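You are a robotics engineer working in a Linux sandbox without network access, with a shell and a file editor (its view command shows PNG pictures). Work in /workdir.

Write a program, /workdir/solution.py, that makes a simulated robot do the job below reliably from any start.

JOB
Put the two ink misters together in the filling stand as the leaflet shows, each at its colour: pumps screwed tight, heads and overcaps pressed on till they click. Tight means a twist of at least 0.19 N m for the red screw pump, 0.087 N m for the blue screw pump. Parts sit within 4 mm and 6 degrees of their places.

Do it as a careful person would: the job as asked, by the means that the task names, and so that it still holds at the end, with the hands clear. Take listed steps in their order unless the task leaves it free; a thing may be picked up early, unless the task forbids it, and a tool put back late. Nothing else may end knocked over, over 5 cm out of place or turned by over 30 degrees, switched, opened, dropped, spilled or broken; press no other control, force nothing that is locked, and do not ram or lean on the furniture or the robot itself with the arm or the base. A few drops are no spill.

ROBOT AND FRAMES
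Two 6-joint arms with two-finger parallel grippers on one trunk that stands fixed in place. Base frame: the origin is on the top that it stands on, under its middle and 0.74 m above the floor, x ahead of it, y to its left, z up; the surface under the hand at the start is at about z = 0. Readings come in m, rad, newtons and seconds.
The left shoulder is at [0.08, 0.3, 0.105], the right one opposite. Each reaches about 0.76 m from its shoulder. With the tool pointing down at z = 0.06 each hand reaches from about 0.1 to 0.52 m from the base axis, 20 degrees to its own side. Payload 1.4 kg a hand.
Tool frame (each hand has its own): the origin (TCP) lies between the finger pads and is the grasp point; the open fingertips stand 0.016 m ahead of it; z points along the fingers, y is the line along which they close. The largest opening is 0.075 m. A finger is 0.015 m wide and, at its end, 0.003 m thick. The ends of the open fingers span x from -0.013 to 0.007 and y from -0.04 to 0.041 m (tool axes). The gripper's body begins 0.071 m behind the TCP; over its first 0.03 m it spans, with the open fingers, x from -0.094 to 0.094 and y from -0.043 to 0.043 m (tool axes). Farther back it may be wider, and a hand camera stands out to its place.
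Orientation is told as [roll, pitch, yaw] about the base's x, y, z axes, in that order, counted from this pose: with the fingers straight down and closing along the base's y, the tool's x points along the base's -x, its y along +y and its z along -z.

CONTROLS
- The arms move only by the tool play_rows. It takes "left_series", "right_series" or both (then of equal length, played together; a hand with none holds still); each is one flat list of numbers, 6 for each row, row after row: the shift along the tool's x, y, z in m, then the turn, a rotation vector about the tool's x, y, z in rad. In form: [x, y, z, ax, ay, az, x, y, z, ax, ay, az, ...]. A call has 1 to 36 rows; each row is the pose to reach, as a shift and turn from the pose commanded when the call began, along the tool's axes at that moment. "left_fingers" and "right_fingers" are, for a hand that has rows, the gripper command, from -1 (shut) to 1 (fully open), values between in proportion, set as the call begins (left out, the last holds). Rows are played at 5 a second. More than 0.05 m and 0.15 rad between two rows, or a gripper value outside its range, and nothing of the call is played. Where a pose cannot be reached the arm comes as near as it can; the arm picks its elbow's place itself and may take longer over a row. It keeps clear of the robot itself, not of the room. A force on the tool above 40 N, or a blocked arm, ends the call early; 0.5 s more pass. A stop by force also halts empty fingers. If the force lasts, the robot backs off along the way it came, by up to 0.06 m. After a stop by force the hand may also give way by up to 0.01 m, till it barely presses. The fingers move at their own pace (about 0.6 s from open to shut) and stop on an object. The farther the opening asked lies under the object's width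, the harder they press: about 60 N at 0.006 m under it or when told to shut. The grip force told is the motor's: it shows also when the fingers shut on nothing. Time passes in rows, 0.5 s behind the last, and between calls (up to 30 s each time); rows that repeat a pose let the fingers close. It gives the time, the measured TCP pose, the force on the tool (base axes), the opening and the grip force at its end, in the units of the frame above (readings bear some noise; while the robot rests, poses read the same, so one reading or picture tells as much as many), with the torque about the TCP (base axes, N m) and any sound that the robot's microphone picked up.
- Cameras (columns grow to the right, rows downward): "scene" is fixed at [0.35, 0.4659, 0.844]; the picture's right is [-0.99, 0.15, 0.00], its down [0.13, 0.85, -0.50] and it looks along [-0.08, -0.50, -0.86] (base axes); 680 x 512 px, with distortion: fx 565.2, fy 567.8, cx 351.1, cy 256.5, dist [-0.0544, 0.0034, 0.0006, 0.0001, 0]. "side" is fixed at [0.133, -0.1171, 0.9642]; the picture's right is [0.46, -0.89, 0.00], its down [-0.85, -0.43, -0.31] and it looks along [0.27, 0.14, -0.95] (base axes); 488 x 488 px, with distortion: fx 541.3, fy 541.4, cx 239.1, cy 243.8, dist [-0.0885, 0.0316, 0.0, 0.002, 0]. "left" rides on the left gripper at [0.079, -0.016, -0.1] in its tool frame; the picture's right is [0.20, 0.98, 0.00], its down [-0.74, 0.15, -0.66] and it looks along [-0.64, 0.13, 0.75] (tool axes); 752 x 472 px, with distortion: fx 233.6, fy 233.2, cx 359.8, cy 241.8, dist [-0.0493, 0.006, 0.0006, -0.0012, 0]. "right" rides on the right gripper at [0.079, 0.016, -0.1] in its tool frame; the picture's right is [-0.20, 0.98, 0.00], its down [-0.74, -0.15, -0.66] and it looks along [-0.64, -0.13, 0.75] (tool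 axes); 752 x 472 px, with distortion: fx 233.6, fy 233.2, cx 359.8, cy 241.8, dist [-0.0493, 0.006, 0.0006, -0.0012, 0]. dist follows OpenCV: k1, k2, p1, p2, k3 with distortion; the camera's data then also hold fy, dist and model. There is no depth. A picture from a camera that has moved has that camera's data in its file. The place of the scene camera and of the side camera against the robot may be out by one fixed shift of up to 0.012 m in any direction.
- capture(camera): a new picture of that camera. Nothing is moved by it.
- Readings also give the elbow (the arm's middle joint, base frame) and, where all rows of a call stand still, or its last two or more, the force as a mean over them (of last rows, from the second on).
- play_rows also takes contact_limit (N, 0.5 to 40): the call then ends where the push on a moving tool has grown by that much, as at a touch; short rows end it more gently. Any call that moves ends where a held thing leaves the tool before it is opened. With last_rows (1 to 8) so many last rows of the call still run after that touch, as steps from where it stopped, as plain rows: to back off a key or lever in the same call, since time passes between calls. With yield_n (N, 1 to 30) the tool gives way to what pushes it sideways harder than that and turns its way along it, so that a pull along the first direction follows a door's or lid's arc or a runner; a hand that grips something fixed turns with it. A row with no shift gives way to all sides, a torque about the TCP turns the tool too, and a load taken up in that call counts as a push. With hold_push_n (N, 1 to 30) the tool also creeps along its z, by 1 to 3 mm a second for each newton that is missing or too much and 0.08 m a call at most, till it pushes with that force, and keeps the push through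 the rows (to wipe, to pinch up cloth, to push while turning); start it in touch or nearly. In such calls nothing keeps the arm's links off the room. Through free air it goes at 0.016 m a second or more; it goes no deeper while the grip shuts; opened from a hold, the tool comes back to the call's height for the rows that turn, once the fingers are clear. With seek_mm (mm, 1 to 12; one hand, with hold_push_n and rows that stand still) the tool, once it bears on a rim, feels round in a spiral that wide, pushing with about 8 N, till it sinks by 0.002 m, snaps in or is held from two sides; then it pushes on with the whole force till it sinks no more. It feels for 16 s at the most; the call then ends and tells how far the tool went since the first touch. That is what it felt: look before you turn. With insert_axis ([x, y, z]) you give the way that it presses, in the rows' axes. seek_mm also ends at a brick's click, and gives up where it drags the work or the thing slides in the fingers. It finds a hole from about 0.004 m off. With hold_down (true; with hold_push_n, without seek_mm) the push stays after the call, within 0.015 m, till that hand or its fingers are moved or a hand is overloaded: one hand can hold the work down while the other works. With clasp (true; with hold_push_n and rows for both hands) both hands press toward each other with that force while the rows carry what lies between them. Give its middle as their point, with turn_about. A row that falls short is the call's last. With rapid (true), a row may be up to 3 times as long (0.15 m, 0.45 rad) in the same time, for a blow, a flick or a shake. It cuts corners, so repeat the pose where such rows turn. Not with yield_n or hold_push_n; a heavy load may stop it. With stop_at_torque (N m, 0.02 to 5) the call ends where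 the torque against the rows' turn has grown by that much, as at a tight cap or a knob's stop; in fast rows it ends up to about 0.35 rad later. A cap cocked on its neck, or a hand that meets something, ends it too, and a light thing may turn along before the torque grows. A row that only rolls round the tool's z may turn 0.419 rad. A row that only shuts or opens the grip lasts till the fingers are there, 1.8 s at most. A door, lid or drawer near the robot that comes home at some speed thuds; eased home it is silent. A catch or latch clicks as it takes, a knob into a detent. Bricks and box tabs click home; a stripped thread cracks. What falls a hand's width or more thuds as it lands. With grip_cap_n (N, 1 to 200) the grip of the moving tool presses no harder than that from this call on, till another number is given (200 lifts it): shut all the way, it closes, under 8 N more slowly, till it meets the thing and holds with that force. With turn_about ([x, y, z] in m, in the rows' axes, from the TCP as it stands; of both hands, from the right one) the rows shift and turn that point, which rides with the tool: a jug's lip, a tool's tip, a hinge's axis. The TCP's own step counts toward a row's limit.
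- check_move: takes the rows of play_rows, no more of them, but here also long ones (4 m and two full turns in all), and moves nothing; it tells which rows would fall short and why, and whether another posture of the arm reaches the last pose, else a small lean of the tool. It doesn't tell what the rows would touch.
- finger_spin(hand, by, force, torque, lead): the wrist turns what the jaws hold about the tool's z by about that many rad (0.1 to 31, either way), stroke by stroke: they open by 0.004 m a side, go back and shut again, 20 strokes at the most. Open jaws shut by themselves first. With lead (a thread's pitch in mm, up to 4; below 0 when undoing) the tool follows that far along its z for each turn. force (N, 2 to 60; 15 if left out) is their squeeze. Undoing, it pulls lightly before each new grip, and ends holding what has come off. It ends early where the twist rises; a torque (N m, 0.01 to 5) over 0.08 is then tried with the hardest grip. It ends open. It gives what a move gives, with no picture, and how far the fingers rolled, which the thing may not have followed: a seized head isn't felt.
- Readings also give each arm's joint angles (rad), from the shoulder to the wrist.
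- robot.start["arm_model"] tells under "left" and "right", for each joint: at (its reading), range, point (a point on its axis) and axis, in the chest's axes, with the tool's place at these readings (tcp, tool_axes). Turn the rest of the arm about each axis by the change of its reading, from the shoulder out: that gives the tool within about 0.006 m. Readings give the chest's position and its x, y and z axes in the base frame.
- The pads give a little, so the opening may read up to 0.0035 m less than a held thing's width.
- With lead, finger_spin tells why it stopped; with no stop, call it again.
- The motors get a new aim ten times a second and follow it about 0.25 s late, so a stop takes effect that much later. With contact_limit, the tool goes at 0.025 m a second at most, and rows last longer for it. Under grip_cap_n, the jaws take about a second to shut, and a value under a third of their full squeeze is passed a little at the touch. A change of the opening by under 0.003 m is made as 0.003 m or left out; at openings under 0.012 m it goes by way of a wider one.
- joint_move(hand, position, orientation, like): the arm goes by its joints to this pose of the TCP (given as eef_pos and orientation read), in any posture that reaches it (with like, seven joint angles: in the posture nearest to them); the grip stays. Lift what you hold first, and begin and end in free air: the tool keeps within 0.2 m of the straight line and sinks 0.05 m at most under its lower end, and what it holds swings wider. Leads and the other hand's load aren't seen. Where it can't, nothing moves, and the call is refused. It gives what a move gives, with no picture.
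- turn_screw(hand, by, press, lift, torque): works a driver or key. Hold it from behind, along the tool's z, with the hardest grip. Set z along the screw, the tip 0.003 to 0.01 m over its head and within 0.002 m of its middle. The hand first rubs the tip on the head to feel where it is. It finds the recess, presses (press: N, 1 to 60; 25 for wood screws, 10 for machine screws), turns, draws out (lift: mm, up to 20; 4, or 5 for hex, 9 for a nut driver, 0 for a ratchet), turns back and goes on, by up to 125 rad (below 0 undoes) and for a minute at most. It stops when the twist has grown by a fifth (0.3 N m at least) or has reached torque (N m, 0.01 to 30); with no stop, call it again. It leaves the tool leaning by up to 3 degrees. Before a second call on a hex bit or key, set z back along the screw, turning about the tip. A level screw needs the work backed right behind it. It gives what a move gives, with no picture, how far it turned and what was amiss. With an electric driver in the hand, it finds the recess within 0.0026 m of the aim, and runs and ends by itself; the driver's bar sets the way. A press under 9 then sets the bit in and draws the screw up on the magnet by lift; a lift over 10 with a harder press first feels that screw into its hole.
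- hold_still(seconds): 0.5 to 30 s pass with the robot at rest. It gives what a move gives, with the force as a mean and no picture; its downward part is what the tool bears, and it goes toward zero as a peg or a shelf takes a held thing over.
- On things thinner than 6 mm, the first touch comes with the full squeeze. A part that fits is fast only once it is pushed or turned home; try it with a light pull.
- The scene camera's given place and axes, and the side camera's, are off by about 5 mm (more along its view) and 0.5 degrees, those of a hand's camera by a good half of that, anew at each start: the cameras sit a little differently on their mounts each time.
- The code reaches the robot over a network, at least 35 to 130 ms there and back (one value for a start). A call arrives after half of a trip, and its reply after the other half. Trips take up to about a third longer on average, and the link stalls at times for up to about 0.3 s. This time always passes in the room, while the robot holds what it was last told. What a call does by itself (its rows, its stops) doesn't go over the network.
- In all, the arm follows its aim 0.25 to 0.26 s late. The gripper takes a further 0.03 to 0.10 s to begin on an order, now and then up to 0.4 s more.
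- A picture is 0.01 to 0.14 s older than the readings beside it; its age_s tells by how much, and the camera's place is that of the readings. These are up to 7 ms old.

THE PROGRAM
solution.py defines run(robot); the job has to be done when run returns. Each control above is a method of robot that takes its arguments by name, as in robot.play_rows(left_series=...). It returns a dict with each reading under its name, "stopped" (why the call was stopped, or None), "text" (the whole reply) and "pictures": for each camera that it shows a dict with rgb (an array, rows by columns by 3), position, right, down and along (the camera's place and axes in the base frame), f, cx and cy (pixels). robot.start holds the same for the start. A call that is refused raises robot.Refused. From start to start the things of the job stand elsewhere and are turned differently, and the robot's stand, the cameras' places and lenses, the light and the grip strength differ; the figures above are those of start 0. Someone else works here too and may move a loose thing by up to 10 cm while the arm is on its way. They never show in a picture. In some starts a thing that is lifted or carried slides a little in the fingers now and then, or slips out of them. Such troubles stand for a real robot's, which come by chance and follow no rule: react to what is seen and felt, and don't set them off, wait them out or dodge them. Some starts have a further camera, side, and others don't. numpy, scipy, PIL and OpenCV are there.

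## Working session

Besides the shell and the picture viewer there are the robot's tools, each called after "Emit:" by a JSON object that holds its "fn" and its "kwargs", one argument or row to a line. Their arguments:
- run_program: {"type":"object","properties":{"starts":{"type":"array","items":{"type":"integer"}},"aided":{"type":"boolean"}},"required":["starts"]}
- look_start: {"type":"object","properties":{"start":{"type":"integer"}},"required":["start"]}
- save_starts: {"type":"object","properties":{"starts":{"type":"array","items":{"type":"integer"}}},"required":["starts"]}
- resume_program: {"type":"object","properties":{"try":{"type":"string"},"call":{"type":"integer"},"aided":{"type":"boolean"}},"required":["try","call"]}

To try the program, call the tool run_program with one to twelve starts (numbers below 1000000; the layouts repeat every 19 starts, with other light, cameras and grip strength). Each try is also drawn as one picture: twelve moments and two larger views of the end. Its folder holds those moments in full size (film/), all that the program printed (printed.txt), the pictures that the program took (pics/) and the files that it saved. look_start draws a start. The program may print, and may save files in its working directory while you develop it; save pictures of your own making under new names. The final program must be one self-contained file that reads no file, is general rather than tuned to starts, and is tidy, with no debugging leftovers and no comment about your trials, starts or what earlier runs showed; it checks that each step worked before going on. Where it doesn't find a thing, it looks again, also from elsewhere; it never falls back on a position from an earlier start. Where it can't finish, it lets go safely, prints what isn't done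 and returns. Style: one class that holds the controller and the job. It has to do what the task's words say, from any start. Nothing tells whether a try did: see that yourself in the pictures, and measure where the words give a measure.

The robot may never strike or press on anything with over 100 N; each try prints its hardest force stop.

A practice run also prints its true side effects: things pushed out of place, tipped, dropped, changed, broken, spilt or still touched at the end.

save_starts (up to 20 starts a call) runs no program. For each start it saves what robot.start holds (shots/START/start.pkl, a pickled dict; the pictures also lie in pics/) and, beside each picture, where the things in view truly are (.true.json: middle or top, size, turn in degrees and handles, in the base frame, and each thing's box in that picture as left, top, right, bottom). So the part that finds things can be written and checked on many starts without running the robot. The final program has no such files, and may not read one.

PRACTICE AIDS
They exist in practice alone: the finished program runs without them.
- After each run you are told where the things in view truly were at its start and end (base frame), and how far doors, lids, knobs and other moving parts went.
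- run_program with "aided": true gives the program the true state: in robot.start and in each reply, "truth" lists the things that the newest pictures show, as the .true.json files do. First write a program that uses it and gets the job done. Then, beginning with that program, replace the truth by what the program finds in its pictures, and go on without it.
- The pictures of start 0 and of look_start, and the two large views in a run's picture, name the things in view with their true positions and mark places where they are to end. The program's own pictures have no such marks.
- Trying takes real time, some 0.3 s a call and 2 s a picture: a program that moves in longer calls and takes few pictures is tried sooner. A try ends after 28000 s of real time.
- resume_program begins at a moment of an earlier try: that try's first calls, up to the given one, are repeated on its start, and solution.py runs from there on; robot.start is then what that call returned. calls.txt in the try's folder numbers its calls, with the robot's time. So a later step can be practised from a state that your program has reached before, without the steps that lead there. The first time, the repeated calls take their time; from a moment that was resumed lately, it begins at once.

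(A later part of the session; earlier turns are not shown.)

```bash
cd /workdir && cat src/30_shapes.py src/40_seeing.py
```

```text
# ---------------------------------------------------------------- shapes (given in mm)

def convex(points, tint=None, edged=None):
    points = np.asarray(points, float) / 1000
    hull, centre = ConvexHull(points), (points.min(0) + points.max(0)) / 2
    return Record(points=points, planes=np.unique(hull.equations.round(7), axis=0), centre=centre, tint=tint,
                  radius=np.linalg.norm(points - centre, axis=1).max(), girth=np.sqrt(hull.area / 4 / np.pi),
                  edged=bool(tint) if edged is None else edged)


def lathe(tint, *profile, x=0, edged=None):
    angles = np.arange(24) * np.pi / 12
    return convex([(x + r * np.cos(a), r * np.sin(a), h) for h, r in profile for a in angles], tint, edged)


def block(tint, xs, ys, zs):
    return convex([(x, y, z) for x in xs for y in ys for z in zs], tint)


def finger(*sections):
    """A piece of a finger from sections of (z, far edge, thickness); its pad is the plane y = 0."""
    return convex([(x, y, z) for z, far, thick in sections for x in (7, far) for y in (0, thick)])


SHAPES = {
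    "bottle": [lathe("ink", (0, 17), (33.4, 17), edged=False), lathe(None, (33.4, 17.1), (57.3, 17.1), edged=True),
               lathe("ink", (57.3, 17), (67, 17), (70, 15.8), (74, 10)), lathe("ink", (74, 9.7), (86, 9.7))],
    "pump": [lathe("ink", (0.3, 13.5), (13.5, 13.5)), lathe("ink", (13.5, 9.5), (21.5, 9.5)),
             lathe(None, (21.5, 4), (30, 2)), lathe(None, (-63, 2), (0, 4))],
    "head": [lathe("ink", (0.4, 7.2), (11, 7.2), (13.4, 6.6))],
    "cap": [lathe("ink", (0, 12.4), (1, 12.8), (29.6, 12.8), (30.8, 12))],
    "stand": [block("wood", (-85, 85), (-40, 40), (4.3, 30)), block("red", (-63, -27), (-35, -19), (30, 30.5)),
              block("blue", (27, 63), (-35, -19), (30, 30.5))],
    "rack": [block(None, (-75, 75), (-35, 35), (0, 6)), block(None, (-75, 75), (-20, 20), (68, 74)),
             block(None, (-75, -67), (-20, 20), (6, 68)), block(None, (67, 75), (-20, 20), (6, 68))],
    "board": [block(None, (-170, 170), (-420, 420), (0, 8)),
              convex([(x, y, z) for x, z in ((172, 0), (365, 265), (600, 265), (600, 0)) for y in (-900, 900)])],
    "table": [block(None, (-300, 900), (-900, 900), (-90, 0)), lathe(None, (0, 60), (900, 60))],
    "base": [lathe(None, (0, 60), (150, 60))],
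    "finger": [finger((16, -7, 3), (0, -20, 8), (-20, -42, 16), (-40, -62, 28)),
               finger((-40, -62, 28), (-55, -94, 38), (-70, -94, 38))],
    "hand": [block(None, (-94, 7), (-45, 45), (-93, -66)), lathe(None, (-190, 31), (-93, 31), x=-44),
             block(None, (-15, 80), (-22, 22), (-128, -112)), block(None, (82, 100), (-32, 32), (-135, -101))],
}
# How a thing can rest: the tilt of its axis, the height of its origin, and how many turns about the vertical to try.
RESTS = {"bottle": ((0, 0, 1), (np.pi / 2, 0.017, 16)), "pump": ((0, 0, 1), (np.pi / 2, 0.0135, 12)),
         "head": ((0, 0, 1), (np.pi / 2, 0.007, 5)), "cap": ((0, 0, 1), (np.pi / 2, 0.013, 5)), "stand": ((0, 0, 60),)}
FINGER_SIDES = (np.eye(3), np.diag([1.0, -1.0, 1.0]))


def make_thing(kind, colour=None, t=None, r=np.eye(3)):
    """missed is the number of the view from which on its place is unknown; facing tells that its ends are told apart;
    tried lists the grips and pushes that didn't do."""
    return Record(kind=kind, colour=colour, pieces=SHAPES[kind], t=t, r=r, missed=1 if t is None else None, since=0,
                  facing=kind not in SMALL, clicked=False, seated=False, tried=[], put_off=0)


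def moved(thing, t, r):
    return Record(**{**vars(thing), "t": t, "r": r})


def aslant(thing):
    return 0.05 < abs(thing.r[2, 2]) < 0.9


def lowest(thing):
    return min((piece.points @ thing.r[2]).min() for piece in thing.pieces) + thing.t[2]


def laid(thing, spot, r):
    """The thing on a spot of the board."""
    return moved(thing, np.r_[spot[:2], MAT_Z - lowest(moved(thing, np.zeros(3), r))], r)


def relative(thing, p, r):
    """A thing's pose in the frame of what carries it."""
    return Record(thing=thing, t=(thing.t - p) @ r, r=r.T @ thing.r)


def carried(held, p, r):
    """Where a thing is when what carries it has this pose."""
    return moved(held.thing, p + r @ held.t, r @ held.r)


def gripper_things(p, r, opening):
    return [make_thing("hand", None, p, r)] + [make_thing("finger", None, p + r @ side[1] * opening / 2, r @ side)
                                               for side in FINGER_SIDES]


def mount(view, arm):
    """Notes in a view the pose of the tool that carries its camera, and the gripper that hides a part of it."""
    r = view.r @ (turn(arm.errors[33:]) @ view.shot.mount_r).T
    view.tool = view.t - r @ (view.shot.mount_t + arm.errors[30:33]), r
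    view.gripper = gripper_things(*view.tool, view.opening)


def square_in_fingers(held):
    """The shut pads set a part's axis along them or square to them."""
    axis, size = held.r[:, 2], PARTS[held.thing.kind]
    by_ends = abs(axis[1]) > 0.7
    wanted = unit(axis * ([0, 1, 0] if by_ends else [1, 0, 1]))
    pivot = (size.length / 2 if by_ends else size.height) * UP
    middle = held.t + held.r @ pivot
    held.r = turn(np.cross(axis, wanted)) @ held.r
    held.t = middle - held.r @ pivot


def name_of(thing):
    return f"{thing.colour} {thing.kind}" if thing.colour else thing.kind


def middle_of(thing):
    return thing.t + thing.r @ np.mean([piece.centre for piece in thing.pieces if piece.edged], 0)


def tint_of(thing, piece):
    return thing.colour if piece.tint == "ink" else piece.tint


def cast(things, origin, directions):
    """For each line of sight: how far it runs, and the piece and the tint that it meets."""
    depth = np.full(len(directions), np.inf)
    pieces, tints = np.zeros(len(directions), int), np.full(len(directions), "", "U4")
    for thing in things:
        o, d = (origin - thing.t) @ thing.r, directions @ thing.r
        for piece in thing.pieces:
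            way = piece.centre - o
            near = np.flatnonzero(way @ way - np.maximum(d @ way, 0) ** 2 < piece.radius ** 2)
            if len(near):
                rate = d[near] @ piece.planes[:, :3].T
                reach = -(piece.planes @ np.r_[o, 1]) / np.where(np.abs(rate) < 1e-9, 1e-9, rate)
                enter = np.where(rate < 0, reach, 0).max(1)
                hit = (enter < np.minimum(np.where(rate >= 0, reach, 9).min(1), depth[near])) & (enter > 0)
                near = near[hit]
                depth[near], pieces[near], tints[near] = enter[hit], id(piece), tint_of(thing, piece) or ""
    return Record(depths=depth, pieces=pieces, tints=tints)


def clearance(things, points, enough=0.03):
    """How far (at least) each point is from the things, up to enough."""
    flat = points.reshape(-1, 3)
    gaps = np.full(len(flat), enough)
    for thing in things:
        corners = np.vstack([piece.points for piece in thing.pieces]) @ thing.r.T + thing.t
        near = np.flatnonzero(((flat > corners.min(0) - enough) & (flat < corners.max(0) + enough)).all(1))
        local = (flat[near] - thing.t) @ thing.r
        for piece in thing.pieces:
            close = ((local > piece.points.min(0) - enough) & (local < piece.points.max(0) + enough)).all(1)
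            gap = (local[close] @ piece.planes[:, :3].T + piece.planes[:, 3]).max(1)
            gaps[near[close]] = np.minimum(gaps[near[close]], gap)
    return gaps.reshape(points.shape[:-1])


# ---------------------------------------------------------------- finding things by their outlines

TINTS = {"red": np.float32([0.55, -1, 0.45]), "blue": np.float32([0, -1, 1]), "wood": np.float32([0.35, 0.3, -0.65])}
EDGE_BIAS = 0.3


def tinge(rgb, tint):
    """How strongly colours show a tint; above 0.2 they are of it."""
    return rgb @ TINTS[tint] / (rgb.mean(-1) + 12)


def outline(view, thing, others):
    """Points on the thing's visible colour edges (in its own frame), with their tints and outward normals."""
    eye, found = (view.t - thing.t) @ thing.r, []
    for piece in thing.pieces:
        c = (piece.points - eye) @ thing.r.T @ view.r
        if not piece.edged or c[:, 2].min() < 0.015:
            continue
        flat = c[:, :2] / c[:, 2:] * view.lens[0, 0]
        ring = cv2.convexHull(flat.astype(np.float32), returnPoints=False)[:, 0]
        ring = np.r_[ring, ring[0]]
        sides = np.diff(flat[ring], axis=0)
        marks = np.r_[0, np.cumsum(np.linalg.norm(sides, axis=1))]
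        if cv2.contourArea(flat[ring].astype(np.float32)) < 1.4 * marks[-1]:
            continue
        wanted = np.arange(0.5, marks[-1], max(2.0, marks[-1] / 60))
        points = np.stack([np.interp(wanted, marks, piece.points[ring, i]) for i in range(3)], 1)
        outward = unit(sides[np.searchsorted(marks, wanted) - 1])[:, ::-1] * [1, -1]
        found.append((points, outward, np.full(len(points), id(piece))))
    if not found:
        return None
    points, outward, pieces = map(np.concatenate, zip(*found))
    c = (points - eye) @ thing.r.T @ view.r
    pixels, pixel = to_pixels(view, c), np.c_[outward, 0 * c[:, 0]] * c[:, 2:] / view.lens[0, 0]
    good = ((pixels > 6) & (pixels < np.array(view.rgb.shape[1::-1]) - 7)).all(1) & (np.abs(c[:, 0]) < 2 * c[:, 2])
    if good.sum() < 6:
        return None
    inner, outer = (cast([thing] + others + view.gripper, view.t, unit(c + k * pixel) @ view.r.T) for k in (-1, 3))
    white = inner.tints == ""
    good &= (inner.pieces == pieces) & (outer.depths > np.linalg.norm(c, axis=1) - 0.012)
    good &= np.where(white, outer.tints == thing.colour, outer.tints != inner.tints)
    normals = unit(to_pixels(view, c + pixel[:, [1, 0, 2]] * [1, -1, 0]) - pixels)[:, ::-1] * [-1, 1]
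    normals[white] *= -1
    tints = np.where(white, outer.tints, inner.tints)
    return Record(view=view, points=points[good], normals=normals[good], tints=tints[good]) if good.sum() >= 6 else None


def find_edges(edge, pixels, reach):
    """How far along each normal (pixels) the tint ends; NaN where it doesn't."""
    offsets = np.arange(-reach - 2.5, reach + 2.6, 0.5)
    rgb = sample(edge.view.smooth, pixels[:, None] + edge.normals[:, None] * offsets[:, None]).astype(np.float32)
    signal = np.einsum("nkc,nc->nk", rgb, np.array([TINTS[tint] for tint in edge.tints]))
    share = signal / (rgb.mean(-1) + 12)
    drop = signal[:, 3:-7] + signal[:, 4:-6] - signal[:, 6:-4] - signal[:, 7:-3]
    crossing = (share[:, 1:-9] > 0.2) & (share[:, 9:-1] < 0.55 * share[:, 1:-9])
    k = (drop * crossing / (1 + (offsets[5:-5] / reach) ** 2)).argmax(1)
    near = np.clip(k[:, None] + np.arange(-3, 4), 0, drop.shape[1] - 1)
    weights = np.take_along_axis(drop, near, 1)
    weights = np.maximum(weights - 0.5 * weights.max(1, keepdims=True), 1e-9)
    return np.where(crossing.any(1), (offsets[5:-5][near] * weights).sum(1) / weights.sum(1) + EDGE_BIAS, np.nan)


def fit_thing(thing, views, others, doubt, reaches=(5, 3, 2)):
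    """A copy of the thing with its outline drawn onto the edges in the views. doubt is the covariance of its pose;
    the copy's support is the share of the expected edges that were found."""
    fit, stiffness, misses = Record(**vars(thing)), np.linalg.inv(doubt), []
    for k, reach in enumerate(reaches):
        if k % 2 == 0:
            edges = [edge for edge in (outline(view, fit, others) for view in views) if edge]
        for edge in edges:
            pixels = project(edge.view, edge.points @ fit.r.T + fit.t)
            edge.target = (pixels * edge.normals).sum(1) + find_edges(edge, pixels, reach)
        for _ in range(2):
            information, pull = stiffness.copy(), -stiffness @ np.r_[fit.t - thing.t, turn_of(fit.r @ thing.r.T)]
            misses = []
            for edge in edges:
                view, lever = edge.view, edge.points @ fit.r.T
                along = (project(view, lever + fit.t + 1e-5 * np.eye(4, 3)[:, None]) * edge.normals).sum(-1)
                slope, miss = (along[:3] - along[3]).T / 1e-5, np.nan_to_num(edge.target - along[3], nan=99)
                j = np.c_[slope, np.cross(lever, slope), edge.normals, np.ones(len(miss))]
                weights = (1 + (1.5 * miss / reach) ** 2) ** -2
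                h, g = j.T @ (j * weights[:, None]), j.T @ (weights * miss)
                own = np.linalg.inv(h[6:, 6:] + np.diag([view.slack ** -2 if views[1:] else 10.0] * 2 + [10.0]))
                information += h[:6, :6] - h[:6, 6:] @ own @ h[6:, :6]
                pull += g[:6] - h[:6, 6:] @ own @ g[6:]
                misses += list(miss - j[:, 6:] @ own @ g[6:] / 2)
            step = np.linalg.solve(information, pull)
            fit.t, fit.r = fit.t + step[:3], turn(step[3:]) @ fit.r
    fit.expected, fit.sightings = len(misses), len(edges)
    fit.support = np.exp(-np.square(misses) / 2).sum() / (len(misses) + 4)
    return fit


def resting_doubt(thing, shift=0.006):
    """The covariance of a resting thing's pose."""
    upright = abs(thing.r[2, 2]) > 0.7 and thing.kind != "stand"
    sink, tilt = (0.001, 0.05) if aslant(thing) else (0.00005, 0.002 if thing.seated else 0.0005)
    return np.diag([shift, shift, sink, tilt, tilt, 0.01 if upright else 20 * shift]) ** 2


def pivoted(doubt, lever):
    """A pose's covariance, from that of a point that lies by lever away from its origin."""
    shift = np.eye(6)
    shift[:3, 3:] = np.cross(np.eye(3), lever)
    return shift @ doubt @ shift.T


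def favoured(fit, freer):
    """The freer of two fits only if the views clearly favour it."""
    return freer if freer.support > fit.support + 0.1 else fit


def blobs(views, tint, known):
    """The patches of a tint that the known things don't explain, as (eye, directions, angular radii) of each view."""
    found = []
    for view in views:
        mask = tinge(view.smooth.astype(np.float32), tint) > 0.2
        explained = np.zeros_like(mask)
        explained[mask] = cast(known + view.gripper, view.t, rays(view, np.argwhere(mask)[:, ::-1])).tints == tint
        _, _, stats, centres = cv2.connectedComponentsWithStats((mask & ~grow(explained, 2)).astype(np.uint8))
        big = np.flatnonzero(stats[1:, 4] >= 12) + 1
        directions = rays(view, centres[big])
        sizes = np.sqrt(stats[big, 4] / np.pi * (directions @ view.r[:, 2]) ** 3) / view.lens[0, 0]
        found += [(view.t, directions, sizes)] * bool(len(big))
    return found


def guesses(thing, views, known):
    """The resting poses of the thing that most views agree on."""
    pieces = [piece for piece in thing.pieces if piece.tint in ("ink", "red", "blue")]
    seen = {tint: blobs(views, tint, known) for tint in {tint_of(thing, piece) for piece in pieces}}
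    for tilt, height, turns in RESTS[thing.kind]:
        hangs = thing.kind == "pump" and not tilt
        floors = [RACK_Z] if hangs else [MAT_Z] if thing.kind == "stand" else [0, MAT_Z, 0.014, STAND_Z, RACK_Z]
        ts, rs, feet = [np.zeros((0, 3))], [], []
        for r, piece, floor in product(about(2, np.arange(turns) * 2 * np.pi / turns) @ about(1, tilt), pieces[:2], floors):
            for eye, directions, _ in seen[tint_of(thing, piece)]:
                rise = floor + height + r[2] @ piece.centre - eye[2]
                ts.append(eye + directions * rise / np.minimum(directions[:, 2:], -1e-3) - r @ piece.centre)
                rs += [r] * len(directions)
                feet += [MAT_Z if hangs else floor] * len(directions)
        ts, rs = np.concatenate(ts), np.reshape(rs, (-1, 3, 3))
        middles = ts + rs @ pieces[0].centre
        good = (clearance(known, np.c_[middles[:, :2], np.array(feet) - 0.001], 0.001) < 0)
        good &= (clearance(known, middles, 0.001) > 0) & (np.abs(middles[:, :2] - [0.35, 0]) < [0.3, 0.62]).all(1)
        ts, rs = ts[good], rs[good]
        votes = np.zeros(len(ts))
        for piece in pieces:
            for eye, directions, sizes in seen[tint_of(thing, piece)]:
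                ways = ts + rs @ piece.centre - eye
                far = np.linalg.norm(ways, axis=1, keepdims=True)
                aside = (far ** 2 - (ways @ directions.T) ** 2) / (0.002 + 0.4 * piece.girth) ** 2
                votes += np.exp(-aside - (np.log(sizes * far / piece.girth + 0.1) / 0.45) ** 2).max(1)
        for _ in range(5 if turns == 1 else 12):
            if not len(votes) or votes.max() < 0.02:
                break
            k = votes.argmax()
            votes[(np.linalg.norm(ts - ts[k], axis=1) < 0.008) & (np.abs(rs - rs[k]).max((1, 2)) < 0.2)] = 0
            yield make_thing(thing.kind, thing.colour, ts[k], rs[k])


def best_views(thing, views, others, count):
    edges = [edge for edge in (outline(view, thing, others) for view in views) if edge]
    edges.sort(key=lambda edge: -len(edge.points) / np.linalg.norm(edge.view.t - thing.t) / edge.view.slack)
    return [edge.view for edge in edges[:count]]


def leaning(fit, views, known):
    """A part fitted anew, free to lean and to rise."""
    if fit.kind == "stand" or fit.sightings < 2:
        return fit
    doubt = pivoted(np.diag([0.004] * 3 + [0.2] * 3) ** 2, middle_of(fit) - fit.t)
    return fit_thing(fit, best_views(fit, views, known, 8), known, doubt, (8, 6, 5, 4, 3, 2))


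def search(thing, views, known):
    """Fits of the thing at the resting poses whose outlines the views show best."""
    fits = [fit_thing(guess, best_views(guess, views, known, 5), known, resting_doubt(guess), (8, 6, 4, 3))
            for guess in guesses(thing, views, known)]
    return [fit_thing(fit, best_views(fit, views, known, 8), known, resting_doubt(fit))
            for fit in fits if fit.support > 0.25]


def best_fit(fits):
    return max(fits, key=lambda fit: fit.support, default=None)


def find_board(views):
    """The middle of the grey board."""
    xs, ys = np.arange(0, 0.7, 0.004), np.arange(-0.75, 0.75, 0.004)
    cells = np.stack(np.broadcast_arrays(xs[:, None], ys, MAT_Z), -1)
    votes, counts = np.zeros(cells.shape[:2]), np.full(cells.shape[:2], 0.5)
    for view in views:
        pixels = project(view, cells)
        rgb = sample(view.smooth, pixels).astype(np.float32)
        seen = (rgb.max(-1) > 0) & (pixels[..., 1] < view.lens[1, 2]) & ((cells - view.t) @ view.r[:, 2] > 0.05)
        votes += seen * np.where(tinge(rgb, "wood") > 0.12, -1, 1)
        counts += seen
    i, j = np.unravel_index(cv2.boxFilter(votes / counts, -1, (211, 85), borderType=cv2.BORDER_CONSTANT).argmax(), votes.shape)
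    return np.array([xs[i], ys[j], 0])


def hollowness(thing, views, others):
    """Evidence (-2 to 2) that the foot of a cap or head is its open end: in its weakest colour, a hollow is much darker
    than the rim round it."""
    part, (inside, rim, limit), evidence = PARTS[thing.kind], HOLLOWS[thing.kind], 0.0
    face = (about(2, np.arange(16) * np.pi / 8)[:, 0] * np.r_[inside, rim][:, None, None] * part.width).reshape(-1, 3)
    for sign, height in ((1, 0), (-1, part.length)):
        points, votes, weights = (face + height * UP) @ thing.r.T + thing.t, 0.0, 0.0
        for view in views:
            far, facing = np.linalg.norm(points - view.t, axis=1), sign * unit(points[0] - view.t) @ thing.r[:, 2]
            size, rgb = facing * part.width / far[0] * view.lens[0, 0], sample(view.smooth, project(view, points))
            if (facing > 0.4 and size > 9 and rgb.max(1).min() > 0
                    and (cast(others + view.gripper, view.t, unit(points - view.t)).depths > far).all()):
                weakest, weight = rgb.min(1) + 2.0, min(size / (0.4 * part.width * 1000 + 5), 1.5) ** 2
                ratio = np.percentile(weakest[:-16], 12) / np.median(weakest[-16:])
                votes, weights = votes + weight * np.clip(np.log(limit / ratio) / 0.5, -1, 1), weights + weight
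        evidence += sign * votes / max(weights, 1)
    return evidence
```

```bash
cd /workdir && cat src/45_planning.py
```

```text
# ---------------------------------------------------------------- grips and free space

def surface(pieces, spacing):
    """Points spread over the pieces' corners, edges and faces."""
    clouds = []
    for piece in pieces:
        n = int(2 * piece.radius / spacing) + 1
        weights = np.array(sorted(((i, j, n - i - j) for i in range(n + 1) for j in range(n + 1 - i)), key=min)) / n
        points = np.einsum("wk,tkc->wtc", weights, piece.points[ConvexHull(piece.points).simplices]).reshape(-1, 3)
        clouds += [piece.points, points[np.unique(np.round(points / spacing), axis=0, return_index=True)[1]]]
    return np.vstack(clouds)


FINGER_CLOUD = np.vstack([surface(SHAPES["finger"][:1], 0.006), surface(SHAPES["finger"][1:], 0.02)])
HAND_CLOUD = surface(SHAPES["hand"], 0.022)
SPINS = about(2, np.radians(np.arange(0, 360, 10)))
FINGERTIP, CORNER = np.array([0.004, 0.0, 0.016]), np.array([0.007, 0.0, 0.016])


def margins(arm, q, opening, things, load):
    """The free space (m) round an arm in each posture, less an allowance that grows away from the fingertips."""
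    p, r, joints, _ = true_chain(arm, q)
    finger = FINGER_CLOUD + np.reshape(opening, (-1, 1, 1)) * [0, 0.5, 0] + np.zeros((len(q), 1, 1))
    rest = np.vstack([HAND_CLOUD, load]) + np.zeros((len(q), 1, 1))
    cloud = np.concatenate([rest, finger, finger * [1, -1, 1]], 1)
    points = cloud @ inverse(r) + p[:, None]
    gaps = clearance(things, points + 0.0025 * UP) - 0.04 * np.linalg.norm((cloud - FINGERTIP)[..., ::2], axis=-1)
    forearm = joints[:, 2:3] + (joints[:, 3:4] - joints[:, 2:3]) * np.linspace(0.2, 1, 7)[:, None]
    links = clearance(things, np.concatenate([forearm, joints[:, 4:]], 1), 0.08) - 0.045
    upper, body = joints[:, 2:3] - joints[:, 1:2], points[:, :len(HAND_CLOUD)] - joints[:, 1:2]
    nearest = np.clip((body * upper).sum(-1, keepdims=True) / (upper ** 2).sum(-1, keepdims=True), 0, 1) * upper
    return np.concatenate([gaps, links, np.linalg.norm(body - nearest, axis=-1) - 0.045], 1).min(1)


def rate(arm, p, r, opening, lift, things, load=np.zeros((0, 3)), wanted=True):
    """Joint angles for tool poses, and their worth (about 1 at best, below 0.25 useless): room in the joints and
    round the hand, on the way down from lift above."""
    shape = r.shape[:-2]
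    p, r = np.broadcast_to(p, shape + (3,)).reshape(-1, 3), r.reshape(-1, 3, 3)
    opening = np.broadcast_to(opening, shape).ravel()
    q, room, space = np.zeros((2, len(p), 6)), np.full(len(p), -1.0), np.full(len(p), 0.03)
    k = np.flatnonzero(np.ravel(wanted) & (r[:, 2, 2] < -0.12) & (np.linalg.norm(p - arm.points[1], axis=1) < 0.75))
    if len(k):
        q[:, k], rooms = solve_joints(arm, p[k] + np.array([0, lift])[:, None, None] * UP, r[k])
        room[k] = np.where(np.abs(q[0, k] - q[1, k]).max(1) < 1, rooms.min(0), -1)
    for part in (0, 0.25, 0.6, 1) if lift else (0,):
        k = np.flatnonzero((room > 0.05) & (space > 0.002))
        if len(k):
            space[k] = np.minimum(space[k], margins(arm, q[0, k] + (q[1, k] - q[0, k]) * part, opening[k], things, load))
    worth = np.minimum(np.minimum(space / 0.008, room / 0.2), 1)
    worth = np.where(worth > 0.25, worth + 0.1 * np.minimum(space / 0.02, 1) + 0.1 * np.minimum(room / 0.6, 1), 0)
    return q[0].reshape(shape + (6,)), worth.reshape(shape)


def grip_styles(kind):
    """Tool poses on a part, in its frame: from the side at every pitch, and for the small parts also by their two ends
    and off the middle of the pads."""
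    part = PARTS[kind]
    small = kind in SMALL
    pitches = np.radians(np.arange(-170, 181, 10))
    r = np.concatenate([hand_pose(0 * pitches, pitches), about(0, [-np.pi / 2, np.pi / 2][:2 * small]) @ DOWN])
    by_ends = np.arange(len(r)) >= len(pitches)
    p = np.where(by_ends, part.length / 2, part.height)[:, None] * UP - r[..., 2] * part.depth
    awkward = np.r_[0.2 * np.abs(pitches - 0.3), [0.2] * 2 * small]
    shifts = (0, -0.003, 0.003) if kind == "head" else (0,)
    return Record(p=np.vstack([p + shift * r[..., 0] for shift in shifts]), r=np.vstack([r] * len(shifts)),
                  width=np.tile(np.where(by_ends, part.length, part.width), len(shifts)),
                  awkward=np.concatenate([awkward + 100 * abs(shift) for shift in shifts]))


def rate_grips(arm, thing, styles, things, limit):
    """For each style of grip, its best turn about the part's axis: worth (up to limit), tool pose and opening."""
    frames = thing.r @ SPINS
    p, r = thing.t + apply(frames, styles.p[:, None]), frames @ styles.r[:, None]
    rows, skew = np.arange(len(p)), np.abs(r[..., 2, 1])
    best = Record(worth=np.zeros(len(p)), p=p[:, 0], r=r[:, 0], opening=styles.width)
    for gap, share in ((0.008, 1.2), (0.004, 0.66)):
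        opening, most = styles.width + 2 * gap, np.minimum(limit, share)
        worth = rate(arm, p, r, opening[:, None], PARTS[thing.kind].lift, things,
                     wanted=(skew < 0.37) & (best.worth < most)[:, None])[1] * (1 - 0.5 * skew)
        k = worth.argmax(1)
        found = Record(worth=np.minimum(worth[rows, k], most), p=p[rows, k], r=r[rows, k], opening=opening)
        better = found.worth > best.worth
        for key, values in vars(found).items():
            values[~better] = vars(best)[key][~better]
        best = found
    return best


def raised(arm, q, z):
    """A posture with the tool lifted to z, leaning outward as far as the wrist needs it."""
    p, r = true_chain(arm, q)[:2]
    if p[2] >= z:
        return q
    outward = unit((p - arm.points[0]) * [1, 1, 0])
    leans = turn(np.cross(outward, UP) * np.arange(0, 1.01, 0.1)[:, None])
    postures, room = solve_joints(arm, np.r_[p[:2], z], leans @ r, np.tile(q, (len(leans), 1)))
    return postures[(room > 0.04).argmax()] if (room > 0.04).any() else None


def spaced(arm, stations, step):
    """Postures along a way through joint stations, the tool at most step (m) and a matching turn apart."""
    blend = np.linspace(0, 1, 11)[1:, None]
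    dense = np.vstack([stations[0]] + [a + (b - a) * blend for a, b in zip(stations, stations[1:])])
    p, r = chain(arm, dense)[:2]
    lengths = np.maximum(np.linalg.norm(np.diff(p, axis=0), axis=1) / step,
                         np.linalg.norm(turn_of(r[1:] @ inverse(r[:-1])), axis=1) / min(0.12, 6 * step))
    marks = np.r_[0, np.cumsum(lengths + 1e-9)]
    wanted = np.linspace(0, marks[-1], int(marks[-1]) + 2)[1:]
    return np.stack([np.interp(wanted, marks, dense[:, i]) for i in range(6)], 1)


def route(arm, start, goal, opening, things, load):
    """Joint stations of a free way, up, across and down, or None."""
    ends = true_chain(arm, np.array([start, goal]))[0]
    at_ends = np.minimum(margins(arm, np.array([start, goal]), opening, things, load), 0.018)
    best, best_spare = None, -0.012
    for detour, z in product((False, True), (0.14, 0.17, 0.2, 0.23, 0.26, 0.3)):
        tops = [raised(arm, q, z) for q in (start, goal)]
        if any(q is None for q in tops):
            continue
        middle = [(tops[0] + tops[1]) / 2 + [0, -0.25, 0, 0, 0, 0]] * detour
        stations = np.array([start, tops[0], *middle, tops[1], goal])
        way = spaced(arm, stations, 0.012)
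        away = np.linalg.norm(true_chain(arm, way)[0][:, None] - ends, axis=-1)
        needed = np.minimum((at_ends + 0.1 * away).min(1), 0.018) - 0.002
        spare = (margins(arm, way, opening, things, load) - needed).min()
        if spare > best_spare and ((way > arm.limits[:, 0]) & (way < arm.limits[:, 1])).all():
            best, best_spare = stations, spare
        if best_spare >= 0:
            break
    return best
```

```bash
cd /workdir && awk 'length>120 {print FILENAME": "FNR": "length": "$0}' src/*.py; cat ed.py py; python3 - <<'E'
import re,ast
s=open('/workdir/mister.py').read()
t=ast.parse(s)
names=[n.name for n in ast.walk(t) if isinstance(n,(ast.FunctionDef,ast.ClassDef))]
for n in t.body:
    if isinstance(n,ast.Assign):
        names+=[x.id for tt in n.targets for x in ast.walk(tt) if isinstance(x,ast.Name)]
print([n for n in names if len(re.findall(r'\b'+n+r'\b',s))<2])
# unused locals
for f in ast.walk(t):
    if isinstance(f,ast.FunctionDef):
        st={x.id for x in ast.walk(f) if isinstance(x,ast.Name) and isinstance(x.ctx,ast.Store)}|{a.arg for a in f.args.args}
        ld={x.id for x in ast.walk(f) if isinstance(x,ast.Name) and isinstance(x.ctx,ast.Load)}
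        if st-ld-{'_'}: print(f.name,st-ld-{'_'})
E
```

```text
src/10_head.py: 56: 123:           (0.22, 0.17, 0.165, -0.3, 0.05, -0.5), (0.3, 0.16, 0.175, -1.2, 0.25, -0.9), (0.38, 0.22, 0.165, -1.5, 0.2, 0.3),
src/20_view.py: 4: 121:     lens = np.array([[picture["f"], 0, picture["cx"]], [0, picture.get("fy", picture["f"]), picture["cy"]], [0, 0, 1.0]])
src/40_seeing.py: 136: 124:         for r, piece, floor in product(about(2, np.arange(turns) * 2 * np.pi / turns) @ about(1, tilt), pieces[:2], floors):
src/40_seeing.py: 199: 127:     i, j = np.unravel_index(cv2.boxFilter(votes / counts, -1, (211, 85), borderType=cv2.BORDER_CONSTANT).argmax(), votes.shape)
src/45_planning.py: 49: 121:             space[k] = np.minimum(space[k], margins(arm, q[0, k] + (q[1, k] - q[0, k]) * part, opening[k], things, load))
src/50_control.py: 12: 122:             arm.survey = [solve_joints(arm, [x, side * y, z], hand_pose(side * heading, lean, side * way), model=chain)[0]
src/50_control.py: 89: 126:             arm.lag += 0.5 * steady * (np.clip((rows[-1] - arm.droop - self.joints(hand)) * signs[-1], 0.003, 0.03) - arm.lag)
src/50_control.py: 148: 122:         stations = route(arm, self.joints(hand), goal, self.now[hand + "_opening"], self.obstacles(hand), self.load(hand))
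src/50_control.py: 191: 125:                 and PARTS[part.kind].seat - 0.003 < part.t[2] < self.home(part).t[2] + 0.0035 + 0.001 * (part.kind == "cap"))
src/50_control.py: 265: 121:             q, worth = rate(self.arms[hand], p, r, self.now[hand + "_opening"], 0, self.obstacles(hand), self.load(hand))
src/50_control.py: 290: 123:         shifted = [moved(stand, stand.t + GRID * np.array([i, j, 0]), stand.r) for i, j in product(range(-3, 4), repeat=2)]
src/50_control.py: 302: 123:         self.room += [make_thing("base", None, (arm.points[0] + arm.errors[:3]) * [1, 1, 0]) for arm in self.arms.values()]
src/50_control.py: 389: 123:         spots = self.room[1].t + [(x, y, 0.03) for x in np.arange(-0.11, 0.11, 0.02) for y in np.arange(-0.34, 0.35, 0.02)]
src/50_control.py: 391: 123:         return [spots[(openness - 0.15 * np.linalg.norm(spots[:, :2] - [0.3, y], axis=1)).argmax()] for y in (0.16, -0.16)]
src/50_control.py: 437: 122:         merit = clearance(things, ends, 0.07) - 0.5 * np.linalg.norm(ends[:, None] - self.open_spots(part), axis=2).min(1)
src/50_control.py: 500: 121:             elif (np.abs((goal[0] - self.pose(hand)[0]) @ r) < np.array([0.0015, 0.0012, 0.001]) * (1 + step / 4)).all():
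src/50_control.py: 531: 129:                          pivoted(doubt, p + r[:, 2] * PARTS[posed.kind].depth - posed.t), (9, 6, 4, 3, 2) if play >= 1 else (2,))
src/50_control.py: 534: 122:         """Looks whether the part has slid in the fingers. The picture taken at the grip tells how far such a fit errs."""
src/50_control.py: 578: 122:         options = [(min(stance.worth, onward) + 0.1 * stance.worth, stance) for stance, onward in options if stance.worth]
def sub(path,a,b,n=1):
    s=open(path).read(); assert s.count(a)>=1,(path,a); open(path,'w').write(s.replace(a,b,n))
def between(path,a,b,new):
    s=open(path).read(); i=s.index(a); j=s.index(b,i) if b else len(s); open(path,'w').write(s[:i]+new+s[j:])
H,V,S,E,P,C=['/workdir/src/'+n for n in ('10_head.py','20_view.py','30_shapes.py','40_seeing.py','45_planning.py','50_control.py')]
PYTHONPATH=/workdir:$PYTHONPATH exec python3 "$@"
['run', '__init__']
gravity_torques {'p'}
```

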